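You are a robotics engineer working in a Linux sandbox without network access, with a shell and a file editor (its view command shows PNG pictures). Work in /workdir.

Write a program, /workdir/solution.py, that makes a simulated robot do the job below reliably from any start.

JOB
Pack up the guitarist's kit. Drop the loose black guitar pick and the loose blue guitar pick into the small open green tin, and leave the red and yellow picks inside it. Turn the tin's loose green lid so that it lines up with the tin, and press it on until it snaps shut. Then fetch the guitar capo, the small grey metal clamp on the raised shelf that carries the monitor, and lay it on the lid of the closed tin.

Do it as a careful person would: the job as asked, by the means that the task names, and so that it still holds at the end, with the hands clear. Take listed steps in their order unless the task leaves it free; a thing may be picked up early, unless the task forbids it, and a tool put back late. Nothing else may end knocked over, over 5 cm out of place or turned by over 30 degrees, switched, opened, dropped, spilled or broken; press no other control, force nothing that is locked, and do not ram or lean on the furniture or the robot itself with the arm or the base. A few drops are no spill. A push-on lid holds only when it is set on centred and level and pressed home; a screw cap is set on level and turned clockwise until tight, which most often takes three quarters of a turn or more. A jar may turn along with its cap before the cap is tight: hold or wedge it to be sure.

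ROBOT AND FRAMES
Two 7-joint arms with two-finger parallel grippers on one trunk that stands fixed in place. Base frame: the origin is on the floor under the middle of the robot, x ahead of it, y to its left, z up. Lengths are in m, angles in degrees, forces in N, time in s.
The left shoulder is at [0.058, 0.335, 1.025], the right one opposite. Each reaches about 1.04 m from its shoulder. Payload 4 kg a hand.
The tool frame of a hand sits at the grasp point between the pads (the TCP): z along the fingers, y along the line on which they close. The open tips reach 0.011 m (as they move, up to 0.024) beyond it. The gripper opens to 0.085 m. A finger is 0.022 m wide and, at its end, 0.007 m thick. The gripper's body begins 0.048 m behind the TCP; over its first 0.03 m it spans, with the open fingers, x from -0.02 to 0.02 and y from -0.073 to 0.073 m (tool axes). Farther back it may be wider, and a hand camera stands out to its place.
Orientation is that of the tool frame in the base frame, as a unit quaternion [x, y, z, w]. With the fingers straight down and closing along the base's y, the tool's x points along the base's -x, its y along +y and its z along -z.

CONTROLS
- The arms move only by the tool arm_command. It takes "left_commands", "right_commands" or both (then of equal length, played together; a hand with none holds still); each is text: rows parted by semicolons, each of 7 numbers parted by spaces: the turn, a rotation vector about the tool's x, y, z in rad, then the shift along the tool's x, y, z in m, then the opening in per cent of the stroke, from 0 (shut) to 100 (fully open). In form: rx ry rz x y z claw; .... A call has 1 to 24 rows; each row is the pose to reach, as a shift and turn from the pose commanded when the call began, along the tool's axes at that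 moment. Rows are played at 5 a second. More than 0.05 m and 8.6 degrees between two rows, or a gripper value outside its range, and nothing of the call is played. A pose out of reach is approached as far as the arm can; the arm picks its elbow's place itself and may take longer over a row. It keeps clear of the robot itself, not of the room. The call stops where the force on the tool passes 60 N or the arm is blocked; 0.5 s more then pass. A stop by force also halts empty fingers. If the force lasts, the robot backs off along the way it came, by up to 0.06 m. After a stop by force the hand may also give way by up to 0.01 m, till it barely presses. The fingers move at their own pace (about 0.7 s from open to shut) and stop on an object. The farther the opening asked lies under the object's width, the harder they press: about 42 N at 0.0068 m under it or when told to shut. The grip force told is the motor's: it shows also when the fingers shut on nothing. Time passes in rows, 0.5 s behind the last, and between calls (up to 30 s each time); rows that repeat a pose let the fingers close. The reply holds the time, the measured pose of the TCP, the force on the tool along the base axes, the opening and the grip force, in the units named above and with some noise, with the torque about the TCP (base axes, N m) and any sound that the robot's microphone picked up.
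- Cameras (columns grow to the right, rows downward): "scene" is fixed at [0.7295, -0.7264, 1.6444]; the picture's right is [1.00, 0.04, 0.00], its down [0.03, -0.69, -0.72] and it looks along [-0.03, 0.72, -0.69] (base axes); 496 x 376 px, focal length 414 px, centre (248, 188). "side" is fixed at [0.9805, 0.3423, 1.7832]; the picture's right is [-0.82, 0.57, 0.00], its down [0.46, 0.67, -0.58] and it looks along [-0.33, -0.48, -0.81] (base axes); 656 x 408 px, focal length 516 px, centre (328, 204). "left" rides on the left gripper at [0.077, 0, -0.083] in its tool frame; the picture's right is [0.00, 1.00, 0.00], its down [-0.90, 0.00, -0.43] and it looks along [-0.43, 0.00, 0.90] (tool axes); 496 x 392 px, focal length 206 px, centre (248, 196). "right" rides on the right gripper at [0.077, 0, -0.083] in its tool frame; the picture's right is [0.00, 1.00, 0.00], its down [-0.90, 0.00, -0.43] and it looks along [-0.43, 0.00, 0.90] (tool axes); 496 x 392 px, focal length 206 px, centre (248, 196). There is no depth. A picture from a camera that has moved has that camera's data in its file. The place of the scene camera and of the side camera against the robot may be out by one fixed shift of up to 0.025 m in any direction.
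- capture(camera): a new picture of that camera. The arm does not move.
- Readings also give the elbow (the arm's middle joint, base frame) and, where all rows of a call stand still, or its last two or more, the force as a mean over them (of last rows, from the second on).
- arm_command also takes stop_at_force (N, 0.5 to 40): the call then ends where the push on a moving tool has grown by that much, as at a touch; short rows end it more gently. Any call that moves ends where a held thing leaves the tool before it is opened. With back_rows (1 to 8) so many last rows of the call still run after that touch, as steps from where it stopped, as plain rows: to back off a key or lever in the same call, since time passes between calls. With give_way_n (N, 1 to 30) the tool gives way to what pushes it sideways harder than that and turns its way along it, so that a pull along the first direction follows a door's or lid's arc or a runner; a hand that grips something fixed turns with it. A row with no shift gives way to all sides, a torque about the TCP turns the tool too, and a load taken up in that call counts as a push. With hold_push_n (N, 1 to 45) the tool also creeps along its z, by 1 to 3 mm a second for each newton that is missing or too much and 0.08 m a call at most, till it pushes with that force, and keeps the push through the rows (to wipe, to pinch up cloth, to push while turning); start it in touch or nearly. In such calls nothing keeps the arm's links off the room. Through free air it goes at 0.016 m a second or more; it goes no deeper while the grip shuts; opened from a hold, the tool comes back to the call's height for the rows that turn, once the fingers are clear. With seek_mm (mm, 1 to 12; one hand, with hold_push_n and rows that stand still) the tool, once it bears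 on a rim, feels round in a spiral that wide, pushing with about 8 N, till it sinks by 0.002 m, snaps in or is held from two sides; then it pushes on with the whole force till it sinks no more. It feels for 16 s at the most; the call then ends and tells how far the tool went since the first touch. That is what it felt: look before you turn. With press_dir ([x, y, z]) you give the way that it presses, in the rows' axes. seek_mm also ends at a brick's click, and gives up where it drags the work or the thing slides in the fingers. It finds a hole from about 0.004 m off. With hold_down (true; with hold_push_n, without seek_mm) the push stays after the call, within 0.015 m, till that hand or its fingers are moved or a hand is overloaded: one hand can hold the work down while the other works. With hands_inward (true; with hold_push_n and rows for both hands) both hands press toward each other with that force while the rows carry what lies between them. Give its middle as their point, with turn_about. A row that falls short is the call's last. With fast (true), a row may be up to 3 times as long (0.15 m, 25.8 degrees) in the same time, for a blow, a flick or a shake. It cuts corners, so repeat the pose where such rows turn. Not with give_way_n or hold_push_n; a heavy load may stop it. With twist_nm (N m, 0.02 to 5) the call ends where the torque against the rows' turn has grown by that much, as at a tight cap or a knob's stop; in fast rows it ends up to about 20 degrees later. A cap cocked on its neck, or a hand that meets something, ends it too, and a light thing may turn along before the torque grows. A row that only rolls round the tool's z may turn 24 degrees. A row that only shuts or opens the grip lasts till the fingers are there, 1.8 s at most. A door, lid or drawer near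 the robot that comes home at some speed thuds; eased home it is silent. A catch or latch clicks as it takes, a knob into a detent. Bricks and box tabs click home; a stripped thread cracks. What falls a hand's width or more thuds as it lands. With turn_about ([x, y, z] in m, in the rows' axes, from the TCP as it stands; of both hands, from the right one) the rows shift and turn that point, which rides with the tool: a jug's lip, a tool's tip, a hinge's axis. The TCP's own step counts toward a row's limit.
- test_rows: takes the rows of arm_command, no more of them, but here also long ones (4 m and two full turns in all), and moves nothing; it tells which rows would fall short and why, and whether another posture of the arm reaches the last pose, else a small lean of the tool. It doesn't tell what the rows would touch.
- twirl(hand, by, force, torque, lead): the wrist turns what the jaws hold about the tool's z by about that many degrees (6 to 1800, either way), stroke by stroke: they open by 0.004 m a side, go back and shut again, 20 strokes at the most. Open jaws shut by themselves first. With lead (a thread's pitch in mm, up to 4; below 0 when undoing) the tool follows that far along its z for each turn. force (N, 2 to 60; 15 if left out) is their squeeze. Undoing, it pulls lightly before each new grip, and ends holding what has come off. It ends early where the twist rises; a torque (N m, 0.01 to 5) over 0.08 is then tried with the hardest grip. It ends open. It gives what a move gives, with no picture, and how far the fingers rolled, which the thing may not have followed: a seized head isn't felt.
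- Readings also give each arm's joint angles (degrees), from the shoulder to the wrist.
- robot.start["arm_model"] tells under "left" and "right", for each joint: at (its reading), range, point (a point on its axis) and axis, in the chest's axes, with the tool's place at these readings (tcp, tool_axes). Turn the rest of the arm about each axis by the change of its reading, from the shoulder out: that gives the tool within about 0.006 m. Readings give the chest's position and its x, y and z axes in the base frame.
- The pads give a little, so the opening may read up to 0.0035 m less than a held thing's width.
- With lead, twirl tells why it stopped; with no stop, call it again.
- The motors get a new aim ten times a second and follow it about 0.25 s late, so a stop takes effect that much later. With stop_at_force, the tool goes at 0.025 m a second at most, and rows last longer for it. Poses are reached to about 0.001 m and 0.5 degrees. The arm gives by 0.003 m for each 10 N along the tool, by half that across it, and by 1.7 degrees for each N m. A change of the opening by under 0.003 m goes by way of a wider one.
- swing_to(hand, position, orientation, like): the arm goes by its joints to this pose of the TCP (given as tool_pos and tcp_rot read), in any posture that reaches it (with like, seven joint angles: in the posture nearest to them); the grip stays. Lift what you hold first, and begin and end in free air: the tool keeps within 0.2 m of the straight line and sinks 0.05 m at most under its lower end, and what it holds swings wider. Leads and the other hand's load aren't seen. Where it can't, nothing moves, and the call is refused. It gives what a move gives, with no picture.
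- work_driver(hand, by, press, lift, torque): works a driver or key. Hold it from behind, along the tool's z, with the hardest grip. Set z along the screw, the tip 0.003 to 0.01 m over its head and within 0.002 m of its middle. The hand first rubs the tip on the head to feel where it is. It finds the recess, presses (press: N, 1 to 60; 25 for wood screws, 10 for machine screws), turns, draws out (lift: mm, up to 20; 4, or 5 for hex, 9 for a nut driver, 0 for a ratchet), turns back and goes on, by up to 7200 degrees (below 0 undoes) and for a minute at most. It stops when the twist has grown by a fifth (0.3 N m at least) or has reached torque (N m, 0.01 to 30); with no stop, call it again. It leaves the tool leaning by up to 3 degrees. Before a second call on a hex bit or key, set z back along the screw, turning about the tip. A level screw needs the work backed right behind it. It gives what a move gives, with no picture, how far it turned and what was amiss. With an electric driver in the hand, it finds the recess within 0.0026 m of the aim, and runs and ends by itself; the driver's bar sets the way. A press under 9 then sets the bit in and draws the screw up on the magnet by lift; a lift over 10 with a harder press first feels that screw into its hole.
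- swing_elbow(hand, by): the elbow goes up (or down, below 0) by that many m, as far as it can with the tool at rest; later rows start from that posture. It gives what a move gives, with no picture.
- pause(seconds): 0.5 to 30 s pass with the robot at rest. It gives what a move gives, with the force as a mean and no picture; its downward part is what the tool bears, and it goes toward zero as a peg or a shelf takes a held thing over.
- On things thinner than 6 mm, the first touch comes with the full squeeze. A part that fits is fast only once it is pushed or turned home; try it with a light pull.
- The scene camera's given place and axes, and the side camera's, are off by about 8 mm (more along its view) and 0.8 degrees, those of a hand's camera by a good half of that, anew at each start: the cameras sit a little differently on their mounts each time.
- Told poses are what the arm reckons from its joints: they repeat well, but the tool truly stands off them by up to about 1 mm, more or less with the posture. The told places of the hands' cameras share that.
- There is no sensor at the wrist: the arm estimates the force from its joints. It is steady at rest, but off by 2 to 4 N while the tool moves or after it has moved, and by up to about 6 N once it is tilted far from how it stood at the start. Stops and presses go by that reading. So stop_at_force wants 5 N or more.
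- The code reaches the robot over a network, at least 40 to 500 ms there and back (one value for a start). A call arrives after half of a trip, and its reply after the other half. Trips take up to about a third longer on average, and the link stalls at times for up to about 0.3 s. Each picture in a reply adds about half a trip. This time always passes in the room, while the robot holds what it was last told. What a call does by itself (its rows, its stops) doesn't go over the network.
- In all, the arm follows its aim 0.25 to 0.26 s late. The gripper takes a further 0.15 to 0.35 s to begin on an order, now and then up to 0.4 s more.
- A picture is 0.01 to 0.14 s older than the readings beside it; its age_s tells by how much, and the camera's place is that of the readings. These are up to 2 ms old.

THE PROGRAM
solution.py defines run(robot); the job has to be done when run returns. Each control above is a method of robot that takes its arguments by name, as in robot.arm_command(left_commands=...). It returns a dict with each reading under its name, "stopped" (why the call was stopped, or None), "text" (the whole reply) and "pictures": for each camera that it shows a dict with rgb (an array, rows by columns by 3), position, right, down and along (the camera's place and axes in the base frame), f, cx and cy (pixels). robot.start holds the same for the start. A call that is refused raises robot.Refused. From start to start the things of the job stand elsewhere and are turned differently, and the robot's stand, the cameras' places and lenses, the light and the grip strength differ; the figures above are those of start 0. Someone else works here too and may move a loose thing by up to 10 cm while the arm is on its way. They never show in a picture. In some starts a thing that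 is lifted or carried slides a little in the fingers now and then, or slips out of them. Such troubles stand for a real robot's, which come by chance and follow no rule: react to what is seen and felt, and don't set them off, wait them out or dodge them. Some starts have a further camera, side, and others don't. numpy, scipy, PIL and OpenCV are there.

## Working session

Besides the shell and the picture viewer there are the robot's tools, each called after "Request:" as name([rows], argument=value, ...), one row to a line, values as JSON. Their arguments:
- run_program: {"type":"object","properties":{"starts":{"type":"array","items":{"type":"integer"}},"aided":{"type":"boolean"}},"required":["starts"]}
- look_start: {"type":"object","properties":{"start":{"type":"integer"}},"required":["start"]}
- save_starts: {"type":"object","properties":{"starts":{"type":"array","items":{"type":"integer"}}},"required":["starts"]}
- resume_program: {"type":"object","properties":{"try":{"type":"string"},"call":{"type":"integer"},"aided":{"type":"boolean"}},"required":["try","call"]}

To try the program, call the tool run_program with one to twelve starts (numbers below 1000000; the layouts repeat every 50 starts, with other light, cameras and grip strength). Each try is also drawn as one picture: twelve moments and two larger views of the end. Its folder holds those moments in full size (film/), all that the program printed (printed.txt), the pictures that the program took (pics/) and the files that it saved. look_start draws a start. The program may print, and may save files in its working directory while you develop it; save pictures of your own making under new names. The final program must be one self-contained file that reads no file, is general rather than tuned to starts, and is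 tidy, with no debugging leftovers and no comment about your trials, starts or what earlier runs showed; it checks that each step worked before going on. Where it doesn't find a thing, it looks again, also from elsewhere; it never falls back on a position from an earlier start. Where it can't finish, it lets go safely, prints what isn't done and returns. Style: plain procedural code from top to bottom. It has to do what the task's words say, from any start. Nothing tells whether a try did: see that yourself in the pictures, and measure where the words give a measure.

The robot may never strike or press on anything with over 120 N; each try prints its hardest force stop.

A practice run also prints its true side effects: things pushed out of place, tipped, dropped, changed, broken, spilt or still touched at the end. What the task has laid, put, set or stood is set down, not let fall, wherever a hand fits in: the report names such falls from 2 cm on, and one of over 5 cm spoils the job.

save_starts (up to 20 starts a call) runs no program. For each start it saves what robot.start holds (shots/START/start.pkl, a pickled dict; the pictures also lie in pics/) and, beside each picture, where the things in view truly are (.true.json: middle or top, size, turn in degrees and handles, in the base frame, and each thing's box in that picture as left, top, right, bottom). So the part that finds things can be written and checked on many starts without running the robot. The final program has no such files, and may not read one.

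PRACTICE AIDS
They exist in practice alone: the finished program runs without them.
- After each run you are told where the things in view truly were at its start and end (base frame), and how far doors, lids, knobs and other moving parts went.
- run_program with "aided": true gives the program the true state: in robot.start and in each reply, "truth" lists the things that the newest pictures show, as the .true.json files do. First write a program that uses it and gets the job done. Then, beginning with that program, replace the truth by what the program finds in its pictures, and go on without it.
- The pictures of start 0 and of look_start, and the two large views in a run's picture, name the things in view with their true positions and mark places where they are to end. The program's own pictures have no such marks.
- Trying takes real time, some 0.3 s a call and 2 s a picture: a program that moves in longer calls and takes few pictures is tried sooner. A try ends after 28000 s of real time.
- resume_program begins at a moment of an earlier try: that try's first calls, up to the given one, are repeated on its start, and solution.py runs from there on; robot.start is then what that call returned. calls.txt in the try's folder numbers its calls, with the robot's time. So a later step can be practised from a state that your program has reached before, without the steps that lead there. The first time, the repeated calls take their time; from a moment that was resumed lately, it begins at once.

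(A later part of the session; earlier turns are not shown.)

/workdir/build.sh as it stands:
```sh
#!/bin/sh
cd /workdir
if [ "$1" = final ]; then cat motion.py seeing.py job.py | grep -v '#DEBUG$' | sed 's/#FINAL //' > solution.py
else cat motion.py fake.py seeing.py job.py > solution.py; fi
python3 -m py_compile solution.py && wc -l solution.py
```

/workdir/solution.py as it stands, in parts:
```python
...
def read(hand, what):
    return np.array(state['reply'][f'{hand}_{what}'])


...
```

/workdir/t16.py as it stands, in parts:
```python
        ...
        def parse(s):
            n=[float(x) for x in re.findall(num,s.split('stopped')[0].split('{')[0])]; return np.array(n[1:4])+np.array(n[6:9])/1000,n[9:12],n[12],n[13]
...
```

```bash
cd /workdir; cat seeing.py
```

```text
# ---------------------------------------------------------------- pictures

def make_view(picture, tool, gap):
    """A picture as brightness, greenness and blueness, with its camera in the frame of the tool."""
    red, green, blue = np.log(picture['rgb'].astype(np.float32) + 8).transpose(2, 0, 1)
    axes = np.column_stack([picture['right'], picture['down'], picture['along']])
    return {'image': np.dstack([(red + green + blue) / 3, green - red, blue - green]), 'hidden': 0, 'smooth': {},
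            'f': picture['f'], 'centre': np.array([picture['cx'], picture['cy']]) - 0.5, 'tool': tool, 'gap': gap,
            'eye': tool[1].T @ (np.array(picture['position']) - tool[0]), 'axes': tool[1].T @ axes}


def project(view, points):
    """Pixels of points given in the tool frame."""
    rel = (points - view['eye']) @ view['axes']
    return view['centre'] + view['f'] * rel[..., :2] / np.maximum(rel[..., 2:], 0.001)


def to_pixels(view, points, places):
    """Pixels of a thing's points (along it, to its left and maybe up) for each of several places."""
    x, y, z, heading = (column.reshape(-1, *[1] * (points.ndim - 1)) for column in np.transpose(places))
    cos, sin = np.cos(np.radians(heading)), np.sin(np.radians(heading))
    along, left, up = points[..., 0], points[..., 1], points[..., 2:].sum(axis=-1)
    world = np.stack([x + cos * along - sin * left, y + sin * along + cos * left, z + up], axis=-1)
    return project(view, (world - view['tool'][0]) @ view['tool'][1])


def sample(view, pixels, blur):
    """The smoothed picture at these pixels; NaN where it shows nothing."""
    if blur not in view['smooth']:
        view['smooth'][blur] = cv2.GaussianBlur(view['image'], (0, 0), blur) + view['hidden']
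    flat = np.clip(pixels, -9, 9999).reshape(len(pixels), -1, 2).astype(np.float32)
    values = cv2.remap(view['smooth'][blur], flat, None, cv2.INTER_LINEAR, borderValue=(np.nan,) * 3)
    return values.reshape(*pixels.shape[:-1], 3)


def hide(view, pixels):
    """Leaves the area spanned by these pixels out of a view."""
    hull = cv2.convexHull(np.round(pixels).astype(np.int32).reshape(-1, 2))
    covered = cv2.dilate(cv2.fillConvexPoly(np.zeros(view['image'].shape[:2], np.uint8), hull, 1), np.ones((5, 5)))
    view.update(hidden=view['hidden'] + np.where(covered, np.nan, 0).astype(np.float32)[..., None], smooth={})


def hide_gripper(view):
    tip, half = tip_length(view['gap']), view['gap'] / 2
    pad = [(x, half + out, tip - back) for x in (-0.011, 0.011)
           for out, back in ((0, 0), (0.008, 0), (0.015, 0.009), (0, 0.038), (0.02, 0.038))]
    links = [(x, y, z) for x in (-0.014, 0.02)
             for y, z in ((half + 0.002, tip - 0.036), (half + 0.031, tip - 0.038), (0.074, -0.07), (0.005, -0.09))]
    body = [(x, y, z) for x, z in ((0.02, -0.055), (0.04, -0.08)) for y in (0, 0.04)]
    for part in (pad, links, body):
        for side in (-1, 1):
            hide(view, project(view, np.array(part) * [1, side, 1]))


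def pieces(corners, length):
    """Cuts the line through these corners into pieces of about this length."""
    cuts = [np.linspace(a, b, 1 + max(1, round(np.linalg.norm(b - a) / length))) for a, b in zip(corners, corners[1:])]
    return np.concatenate([np.stack([cut[:-1], cut[1:]], axis=1) for cut in cuts])


def edge_steps(view, ends, blur):
    """Colour on the left minus colour on the right of line pieces, given by their ends in pixels."""
    along = ends[..., 1:, :] - ends[..., :1, :]
    left = along[..., ::-1] * [1, -1] / (np.linalg.norm(along, axis=-1, keepdims=True) + 1e-9) * max(1, blur)
    line = ends[..., :1, :] + along * np.linspace(0.1, 0.9, 5)[:, None]
    return (sample(view, line + left, blur) - sample(view, line - left, blur)).mean(axis=-2)


def any_contrast(steps):
    return np.linalg.norm(steps * [10, 20, 10], axis=-1)


def green_contrast(steps):
    return np.maximum(steps[..., 1], 0) * 30


def box_contrast(steps):
    """Mostly green against the ground; where the metal mirrors the desk, any edge has to do."""
    return green_contrast(steps) + any_contrast(steps) / 3


def edge_score(strengths):
    return np.nan_to_num(np.log1p(strengths ** 2), nan=0.7).mean(axis=-1)


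def best_fit(score, middle, spans, steps):
    """The numbers that score best: a grid on the blurred picture, then ever finer ones on the sharp picture."""
    steps = np.array(steps, float)
    counts = np.round(np.array(spans) / steps)
    for blur in (1.6, 0.8, 0.8, 0.8, 0.8, 0.8):
        lines = [mid + step * np.arange(-count, count + 1) for mid, step, count in zip(middle, steps, counts)]
        grid = np.stack(np.meshgrid(*lines), axis=-1).reshape(-1, len(lines))
        scores = np.concatenate([score(grid[first:first + 2000], blur) for first in range(0, len(grid), 2000)])
        middle, steps, counts = grid[scores.argmax()], steps * 0.5, np.minimum(counts, 2)
    return middle


def pad_edges(gap):
    """The visible edges of the finger pads, in the tool frame."""
    edges = (((10.4, 7, 0.8), (10.4, 1.5, 0.8), 3), ((8, 0, 0.8), (-8, 0, 0.8), 8), ((-10.4, 0, 4), (-10.4, 0, 34), 8),
             ((10.4, 7.7, 3), (10.4, 7.7, 34), 11), ((10.4, 2.2, 3), (10.4, 2.2, 34), 11))
    millimetres = np.concatenate([pieces(np.array([a, b]), length) for a, b, length in edges])
    one = millimetres * [0.001, 0.001, -0.001] + [0, gap / 2, tip_length(gap)]
    return np.concatenate([one, one * [1, -1, 1]])


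def fit_mount(views):
    """Shift and roll of a hand's camera on its mount, from where the finger pads appear."""
    def score(mounts, blur):
        total = 0
        for view in views:
            pixels = project(view, pad_edges(view['gap']) - mounts[:, None, None, :3]) - view['centre']
            pixels += np.radians(mounts[:, 3, None, None, None]) * pixels[..., ::-1] * [1, -1]
            total += edge_score(np.linalg.norm(8 * edge_steps(view, view['centre'] + pixels, blur), axis=-1))
        return total
    rough = best_fit(score, np.zeros(4), (0.016, 0.016, 0.018, 0), (0.0012, 0.0012, 0.002, 1))
    return best_fit(score, rough, (0.002, 0.002, 0.003, 1.6), (0.001, 0.001, 0.0015, 0.8))


def fit_cast(views):
    """The colour cast of a hand's camera, from the wood of the desk."""
    colours = np.concatenate([from_above(view, DESK, ((0.52, 0.9), (-0.05, 0.32)))[1] for view in views])
    return np.float32([0, *(np.nanmedian(colours[..., 1:], axis=(0, 1)) - WOOD)])


def corrected(view, mount, cast):
    """The view as a camera without these faults would give it, with the gripper left out."""
    turn = Rotation.from_rotvec([0, 0, np.radians(mount[3])]).as_matrix()
    view = dict(view, eye=view['eye'] + mount[:3], axes=view['axes'] @ turn, image=view['image'] - cast)
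    hide_gripper(view)
    return view


# ---------------------------------------------------------------- finding things

def rectangle(size):
    return pieces(np.array([(1, 1), (-1, 1), (-1, -1), (1, -1), (1, 1)]) * size[:2] / 2, 0.008)


def pick_outline():
    arcs = (((0.0096, 0), 0.0031, (-66, 0, 66)),
            ((-0.0088, 0.0072), 0.0039, (66, 123, 180)),
            ((-0.0088, -0.0072), 0.0039, (180, 237, 294)))
    corners = [middle + 1.06 * radius * unit(angle)[:2] for middle, radius, angles in arcs for angle in angles]
    return pieces(np.array(corners + corners[:1]), 0.006)


def capo_outline(upright):
    """Edges of the capo's bar, frame and blocks. Overturned, it shows its whole frame and lies aslant on a block."""
    lines = [([(-7, 33), (-7, -31), (-3, -35.5), (3, -35.5), (7, -31), (7, 33), (5, 35.5), (-5, 35.5), (-7, 33)],
              0 if upright else -16)]
    if upright:
        lines += [([(9, -36.5), (22, -36.5), (31, -32), (36, -23)], -6), ([(12, -28), (24, -27)], -6),
                  ([(37, 28), (41, 0)], -6), ([(27, 28), (31, 0)], -6),
                  ([(25, 29), (39, 29), (39, 44), (25, 44), (25, 29)], 2),
                  ([(20, -18), (36, -18), (36, -2), (20, -2), (20, -18)], 7)]
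    else:
        lines += [([(9, -36.5), (22, -36.5), (31, -32), (36, -23), (41, 0), (36, 28)], -8),
                  ([(12, -28), (22, -28), (27, -22), (31, 0), (27, 28)], -8), ([(23, 29), (23, 44), (35, 44)], -8)]
    edges = np.concatenate([pieces(np.array([(*corner, up) for corner in corners]) / 1000, 0.012)
                            for corners, up in lines])
    if not upright:
        aslant = Rotation.from_euler('y', 21, degrees=True).as_matrix()
        edges = (edges + [0, 0, BAR[2]]) * [1, -1, -1] @ aslant + 0.003 * UP
    return edges - [CAPO_MIDDLE, 0, 0]


def silhouette(view, outline, height, places):
    """An upright thing's outline in pixels: its top edge, or its foot where a wall shows."""
    top, foot = to_pixels(view, outline, places), to_pixels(view, outline, places - np.array([0, 0, height, 0]))
    along, down = top[..., 1, :] - top[..., 0, :], foot[..., 0, :] - top[..., 0, :]
    return np.where((along[..., 0] * down[..., 1] > along[..., 1] * down[..., 0])[..., None, None], foot, top)


def fit_outline(view, outline, height, contrast, guess, spans, steps):
    """The place near the guess where the outline lies best on edges, and the colour steps along it."""
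    def steps_at(places, blur):
        return edge_steps(view, silhouette(view, outline, height, places), blur)
    place = best_fit(lambda places, blur: edge_score(contrast(steps_at(places, blur))), guess, spans, steps)
    return place, steps_at(place[None], 1.6)[0]


def from_above(view, z, area):
    """The view on a level plane: grid points (x, y) over the area and their colours."""
    points = np.stack(np.meshgrid(np.arange(*area[0], CELL), np.arange(*area[1], CELL), indexing='ij'), axis=-1)
    return points, sample(view, to_pixels(view, points, [[0, 0, z, 0]])[0], 0.8)


def blurred(values, reach):
    """Local mean of a map over what is known of it."""
    weight = cv2.GaussianBlur(np.isfinite(values).astype(np.float32), (0, 0), reach / CELL)
    return cv2.GaussianBlur(np.nan_to_num(values).astype(np.float32), (0, 0), reach / CELL) / np.maximum(weight, 0.2)


def peaks(points, strength, least, spacing, count):
    """What a grid holds at the highest local maxima of a map."""
    strength = np.nan_to_num(strength).astype(np.float32)
    top = (strength >= cv2.dilate(strength, np.ones((round(2 * spacing / CELL) + 1,) * 2))) & (strength > least)
    return points[top][np.argsort(-strength[top])[:count]]


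def colours_at(view, points, place):
    """The colours of those points of a thing that can be seen."""
    colours = sample(view, to_pixels(view, points, place[None]), 0.8).reshape(-1, 3)
    return colours[np.isfinite(colours[:, 0])]


def sharp_edges(view, outline, place):
    return any_contrast(edge_steps(view, to_pixels(view, outline, place[None]), 0.8))[0]


def find_picks(view, z, area, least):
    """The black and blue picks that a view shows at this height, as (quality, name, place)."""
    outline, found = pick_outline(), []
    points, colours = from_above(view, z, area)
    spots = (blurred(colours, 0.003) - blurred(colours, 0.011)) * np.isfinite(colours)
    dark, bluish = -spots[..., 0], spots[..., 1] + spots[..., 2]
    for seed in [seed for cue in (dark, bluish) for seed in peaks(points, cue, 0.08, 0.009, 40)]:
        place, steps = fit_outline(view, outline, 0, any_contrast, [*seed, z, 0],
                                   (0.006, 0.006, 0, 60), (0.002, 0.002, 1, 12))
        if np.mean(any_contrast(steps) > 0.7) < 0.7:
            continue
        # The outline nearly repeats every third of a turn about its centroid.
        thirds = [place + [*(0.0026 * (unit(place[3] + turn) - unit(place[3]))), turn] for turn in (0, 120, -120)]
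        fits = [fit_outline(view, outline, 0, any_contrast, guess, (0.002, 0.002, 0, 8), (0.001, 0.001, 1, 4))
                for guess in thirds]
        place, steps = max(fits, key=lambda fit: edge_score(sharp_edges(view, outline, fit[0])))
        inner, outer = (colours_at(view, np.multiply.outer(scales, outline), place)
                        for scales in ((0.2, 0.45, 0.7), (1.5, 1.7)))
        if np.isnan(steps).mean() > 0.15 or min(len(inner), len(outer)) < 10 or not area[0][0] < place[0] < area[0][1]:
            continue
        colour, ground = np.median(inner, axis=0), np.median(outer, axis=0)
        unevenness = np.percentile(any_contrast(inner - colour), 80) + np.median(any_contrast(outer - ground))
        quality = np.nanpercentile(any_contrast(steps), 15) / (unevenness + 0.3)
        if colour[1] > 0.15 or (colour[0] > ground[0] and colour[2] > 0):
            found.append((quality, 'blue', place))
        elif colour[1] > -0.35 and colour[2] > -0.55 and colour[0] < ground[0] + 0.1:
            found.append((quality, 'black', place))
    return [pick for pick in found if pick[0] > least]


def fit_box(view, name, guess, spans, steps, least_seen, slope=(0, 0)):
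    """The green box near a guess, as a list of one (quality, name, place) or of none."""
    outline = rectangle(SIZES[name])
    outline = np.dstack([outline, outline @ slope])
    place, steps = fit_outline(view, outline, SIZES[name][2], box_contrast, guess, spans, steps)
    seen = np.isfinite(steps[:, 1]).mean()
    good, green = (box_contrast(steps) > 1.3).mean(), (green_contrast(steps) > 1.3).mean()
    return [(good, name, place)] if seen > least_seen and good > 0.84 * seen and green > 0.55 * seen else []


def plausible(boxes, vivid_points):
    """Those boxes that stand clear of keys and furniture, and show the red or yellow pick only if they are the tin."""
    return [(quality, name, place) for quality, name, place in boxes
            if all(outside(place, *thing) > 0.02 for thing in furniture() + state['keyboard'])
            and (name == 'tin') == (outside(vivid_points, place, TIN) < (-0.006 if name == 'tin' else -0.018)).any()]


def find_boxes(view):
    """The open tin, told by its red and yellow picks, and the lid or the closed tin."""
    points, colours = from_above(view, DESK + 0.012, np.add(WORK_AREA, (-0.06, 0.02)))
    shown = np.isfinite(colours[..., 1])
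    if shown.mean() < 0.01:
        return []
    vivid = shown & (blurred(np.maximum(-colours[..., 1], -colours[..., 2]), 0.003) > 0.55)
    green = shown & (blurred(colours[..., 1], 0.002) > np.percentile(colours[shown, 1], 35) + 0.13)
    seeds = list(peaks(points, blurred(green | vivid, 0.018), 0.45, 0.03, 6))
    may_lean = state['cover'] == 'lid' and state['lid_handled']
    if may_lean and 'tin' in state['places']:
        off_tin = outside(points, state['places']['tin'], TIN) > 0.004
        beside = peaks(points, blurred(green & off_tin, 0.018), 0.45, 0.03, 6)
        seeds += [seed for seed in beside if all(apart(seed, other) > 0.01 for other in seeds)]
    found = []
    for seed in seeds:
        name = 'tin' if vivid[np.linalg.norm(points - seed, axis=-1) < 0.038].any() else state['cover']
        box = fit_box(view, name, [*seed, DESK + SIZES[name][2], 0], (0.024, 0.024, 0, 90), (0.003, 0.003, 1, 5), 0.65)
        box = plausible(box, points[vivid])
        if may_lean and (not box or name == 'lid' and on_tin(box[0][2])):
            box = [fit for z, slope in LID_RESTS
                   for fit in fit_box(view, 'lid', [*seed, DESK + z, 0],
                                      (0.032, 0.032, 0, 90), (0.004, 0.004, 1, 6), 0.65, slope)]
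            box = plausible(box, points[vivid])
            box = [fit for fit in box if (fit[2][2] > DESK + 0.01) == on_tin(fit[2])] or box
        found += box
    return found


def key_patches(view):
    """The points (x, y) of each large bluish and busy patch on the desk."""
    points, colours = from_above(view, KEYS, WORK_AREA)
    busy = blurred(abs(colours[..., 0] - blurred(colours[..., 0], 0.004)), 0.008) > 0.13
    keys = busy & (blurred(colours[..., 2], 0.004) > -0.05) & (blurred(colours[..., 1], 0.004) < 0.04)
    count, labels = cv2.connectedComponents(cv2.morphologyEx(keys.astype(np.uint8), cv2.MORPH_OPEN, np.ones((21, 21))))
    patches = [points[labels == label] for label in range(1, count)]
    return [patch for patch in patches if len(patch) * CELL ** 2 > 0.006]


def find_keyboard(views):
    """The keyboard, of which the left end shows, as a list of one (place, size) or of none."""
    patches = [patch for view in views for patch in key_patches(view)]
    if not patches:
        return []
    patch = max(patches, key=len)
    (near, _), (far, left) = patch.min(axis=0), patch.max(axis=0)
    return [(np.array([(near + far) / 2, left - KEYBOARD_LENGTH / 2, KEYS, 0]), (far - near, KEYBOARD_LENGTH))]


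def outline_guesses(view, outline, plain, z, area):
    """Places where an outline lies on edges and the plain points lie on none, out of a whole area and all headings."""
    points, colours = from_above(view, z, area)
    slope_x, slope_y = np.gradient(cv2.GaussianBlur(colours, (0, 0), 0.7), axis=(0, 1))
    edges = [np.log1p(np.minimum(any_contrast(2 * (slope_y * x - slope_x * y)), 3) ** 2)
             for x, y, _ in map(unit, range(0, 180, 10))]
    edges = [np.pad(cv2.GaussianBlur(np.nan_to_num(edge, nan=0.7).astype(np.float32), (0, 0), 0.8), 45)
             for edge in edges]
    rows, columns = points.shape[:2]
    totals = np.zeros((72, rows, columns), np.float32)
    for turn, total in enumerate(totals):
        axes = level_axes(5 * turn)
        terms = [((a + b) / 2, np.degrees(np.arctan2(*(b - a)[::-1])), 1) for a, b in outline[..., :2] @ axes]
        for point, direction, weight in terms + [(point, 5 * turn, -1) for point in plain @ axes]:
            row, column = np.round(point / CELL).astype(int) + 45
            total += weight * edges[round(direction / 10) % 18][row:row + rows, column:column + columns]
    places = np.dstack([points, np.full((rows, columns), z), 5 * totals.argmax(axis=0)])
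    return peaks(places, totals.max(axis=0), 0.85 * len(outline), 0.008, 16)


def find_capo(view, z, area, least=1.52):
    """The capo with its bar's top at this height. Its heading is from bar to frame; a fifth number is 1 if upright."""
    bar = np.array([(across - CAPO_MIDDLE, along)
                    for across in (-0.003, 0, 0.003) for along in np.linspace(-0.028, 0.028, 29)])
    dim, found = np.median(view['image'][..., 0]) - 0.6, []
    for upright in (True,) if z > SHELF else (True, False):
        outline = capo_outline(upright)
        lever = np.linspace((0.0165, 0, -0.006), (0.0125, 0.028, -0.006), 15) * (1 if upright else [1, -1, -1.2])
        for guess in outline_guesses(view, outline, bar[29:58:2], z, area):
            place, _ = fit_outline(view, outline, 0, any_contrast, guess, (0.004, 0.004, 0, 4), (0.002, 0.002, 1, 2))
            colours, on_lever = colours_at(view, bar, place), colours_at(view, lever, place)
            if len(colours) < 40 or len(on_lever) < 4:
                continue
            grey = np.median(colours, axis=0)
            smooth = (np.percentile(abs(np.diff(colours[:, 0])), 80) < 0.2
                      and abs(np.diff(on_lever[:, 0])).mean() < 0.123)
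            just_keys = on_keys(place, 0.01) and (grey[0] < dim or np.median(on_lever[:, 2]) > 0.15)
            quality = edge_score(np.minimum(sharp_edges(view, outline, place), 3))
            if quality > least and smooth and -0.2 < grey[1] < 0.01 and grey[2] > -0.3 and not just_keys:
                found.append((quality + 0.1 * upright, 'capo', np.append(place, upright)))
    return found


def best(found, name):
    """The place of the surest sighting of a thing, or None."""
    sightings = [sighting for sighting in found if sighting[1] == name]
    return max(sightings, key=lambda sighting: sighting[0])[2] if sightings else None
```

```bash
cd /workdir; ./build.sh final; awk 'length>120' solution.py; grep -n 'DEBUG\|say(\|truth\|open(\|report(\|trace(' solution.py; python3 -m pyflakes solution.py 2>&1 | head; python3 - <<'E'
import ast,re
s=open('solution.py').read(); t=ast.parse(s)
names=[n.name for n in t.body if isinstance(n,ast.FunctionDef)]
for n in t.body:
    if isinstance(n,ast.Assign):
        for tg in n.targets:
            names+=[x.id for x in ast.walk(tg) if isinstance(x,ast.Name)]
print([n for n in names if len(re.findall(r'\b'+n+r'\b',s))<2])
E
for f in motion seeing job; do cp $f.py ${f}_088.py; done; cp solution.py solution_final_b.py; ls runs | sed 's/.*_start//' | sort -n | uniq | tr '\n' ' '
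```

```text
1503 solution.py
python3.13: No module named pyflakes
['run']
0 1 2 3 5 6 7 10 12 13 16 19 20 21 24 26 30 31 34 36 40 41 42 43 44 45 46 47 48 49 50 51 52 53 54 55 56 57 58 59 60 61 62 63 64 65 66 67 68 69 70 71 72 73 74 75 76 77 78 79 80 81 82 83 84 85 86 87 88 89 100 101 102 103 104 105 106 107 108 109 110 111 112 113 114 115 116 117 118 119 120 121 122 123 124 125 126 127 128 129 130 131 132 133 134 135 136 137 138 139 150 151 152 153 154 155 156 157 158 159 160 161 162 163 164 165 166 167 168 169 170 171 172 173 174 175 176 177 178 179 180 181 182 183 184 185 186 187 188 189 206 210 222 224 229 
```

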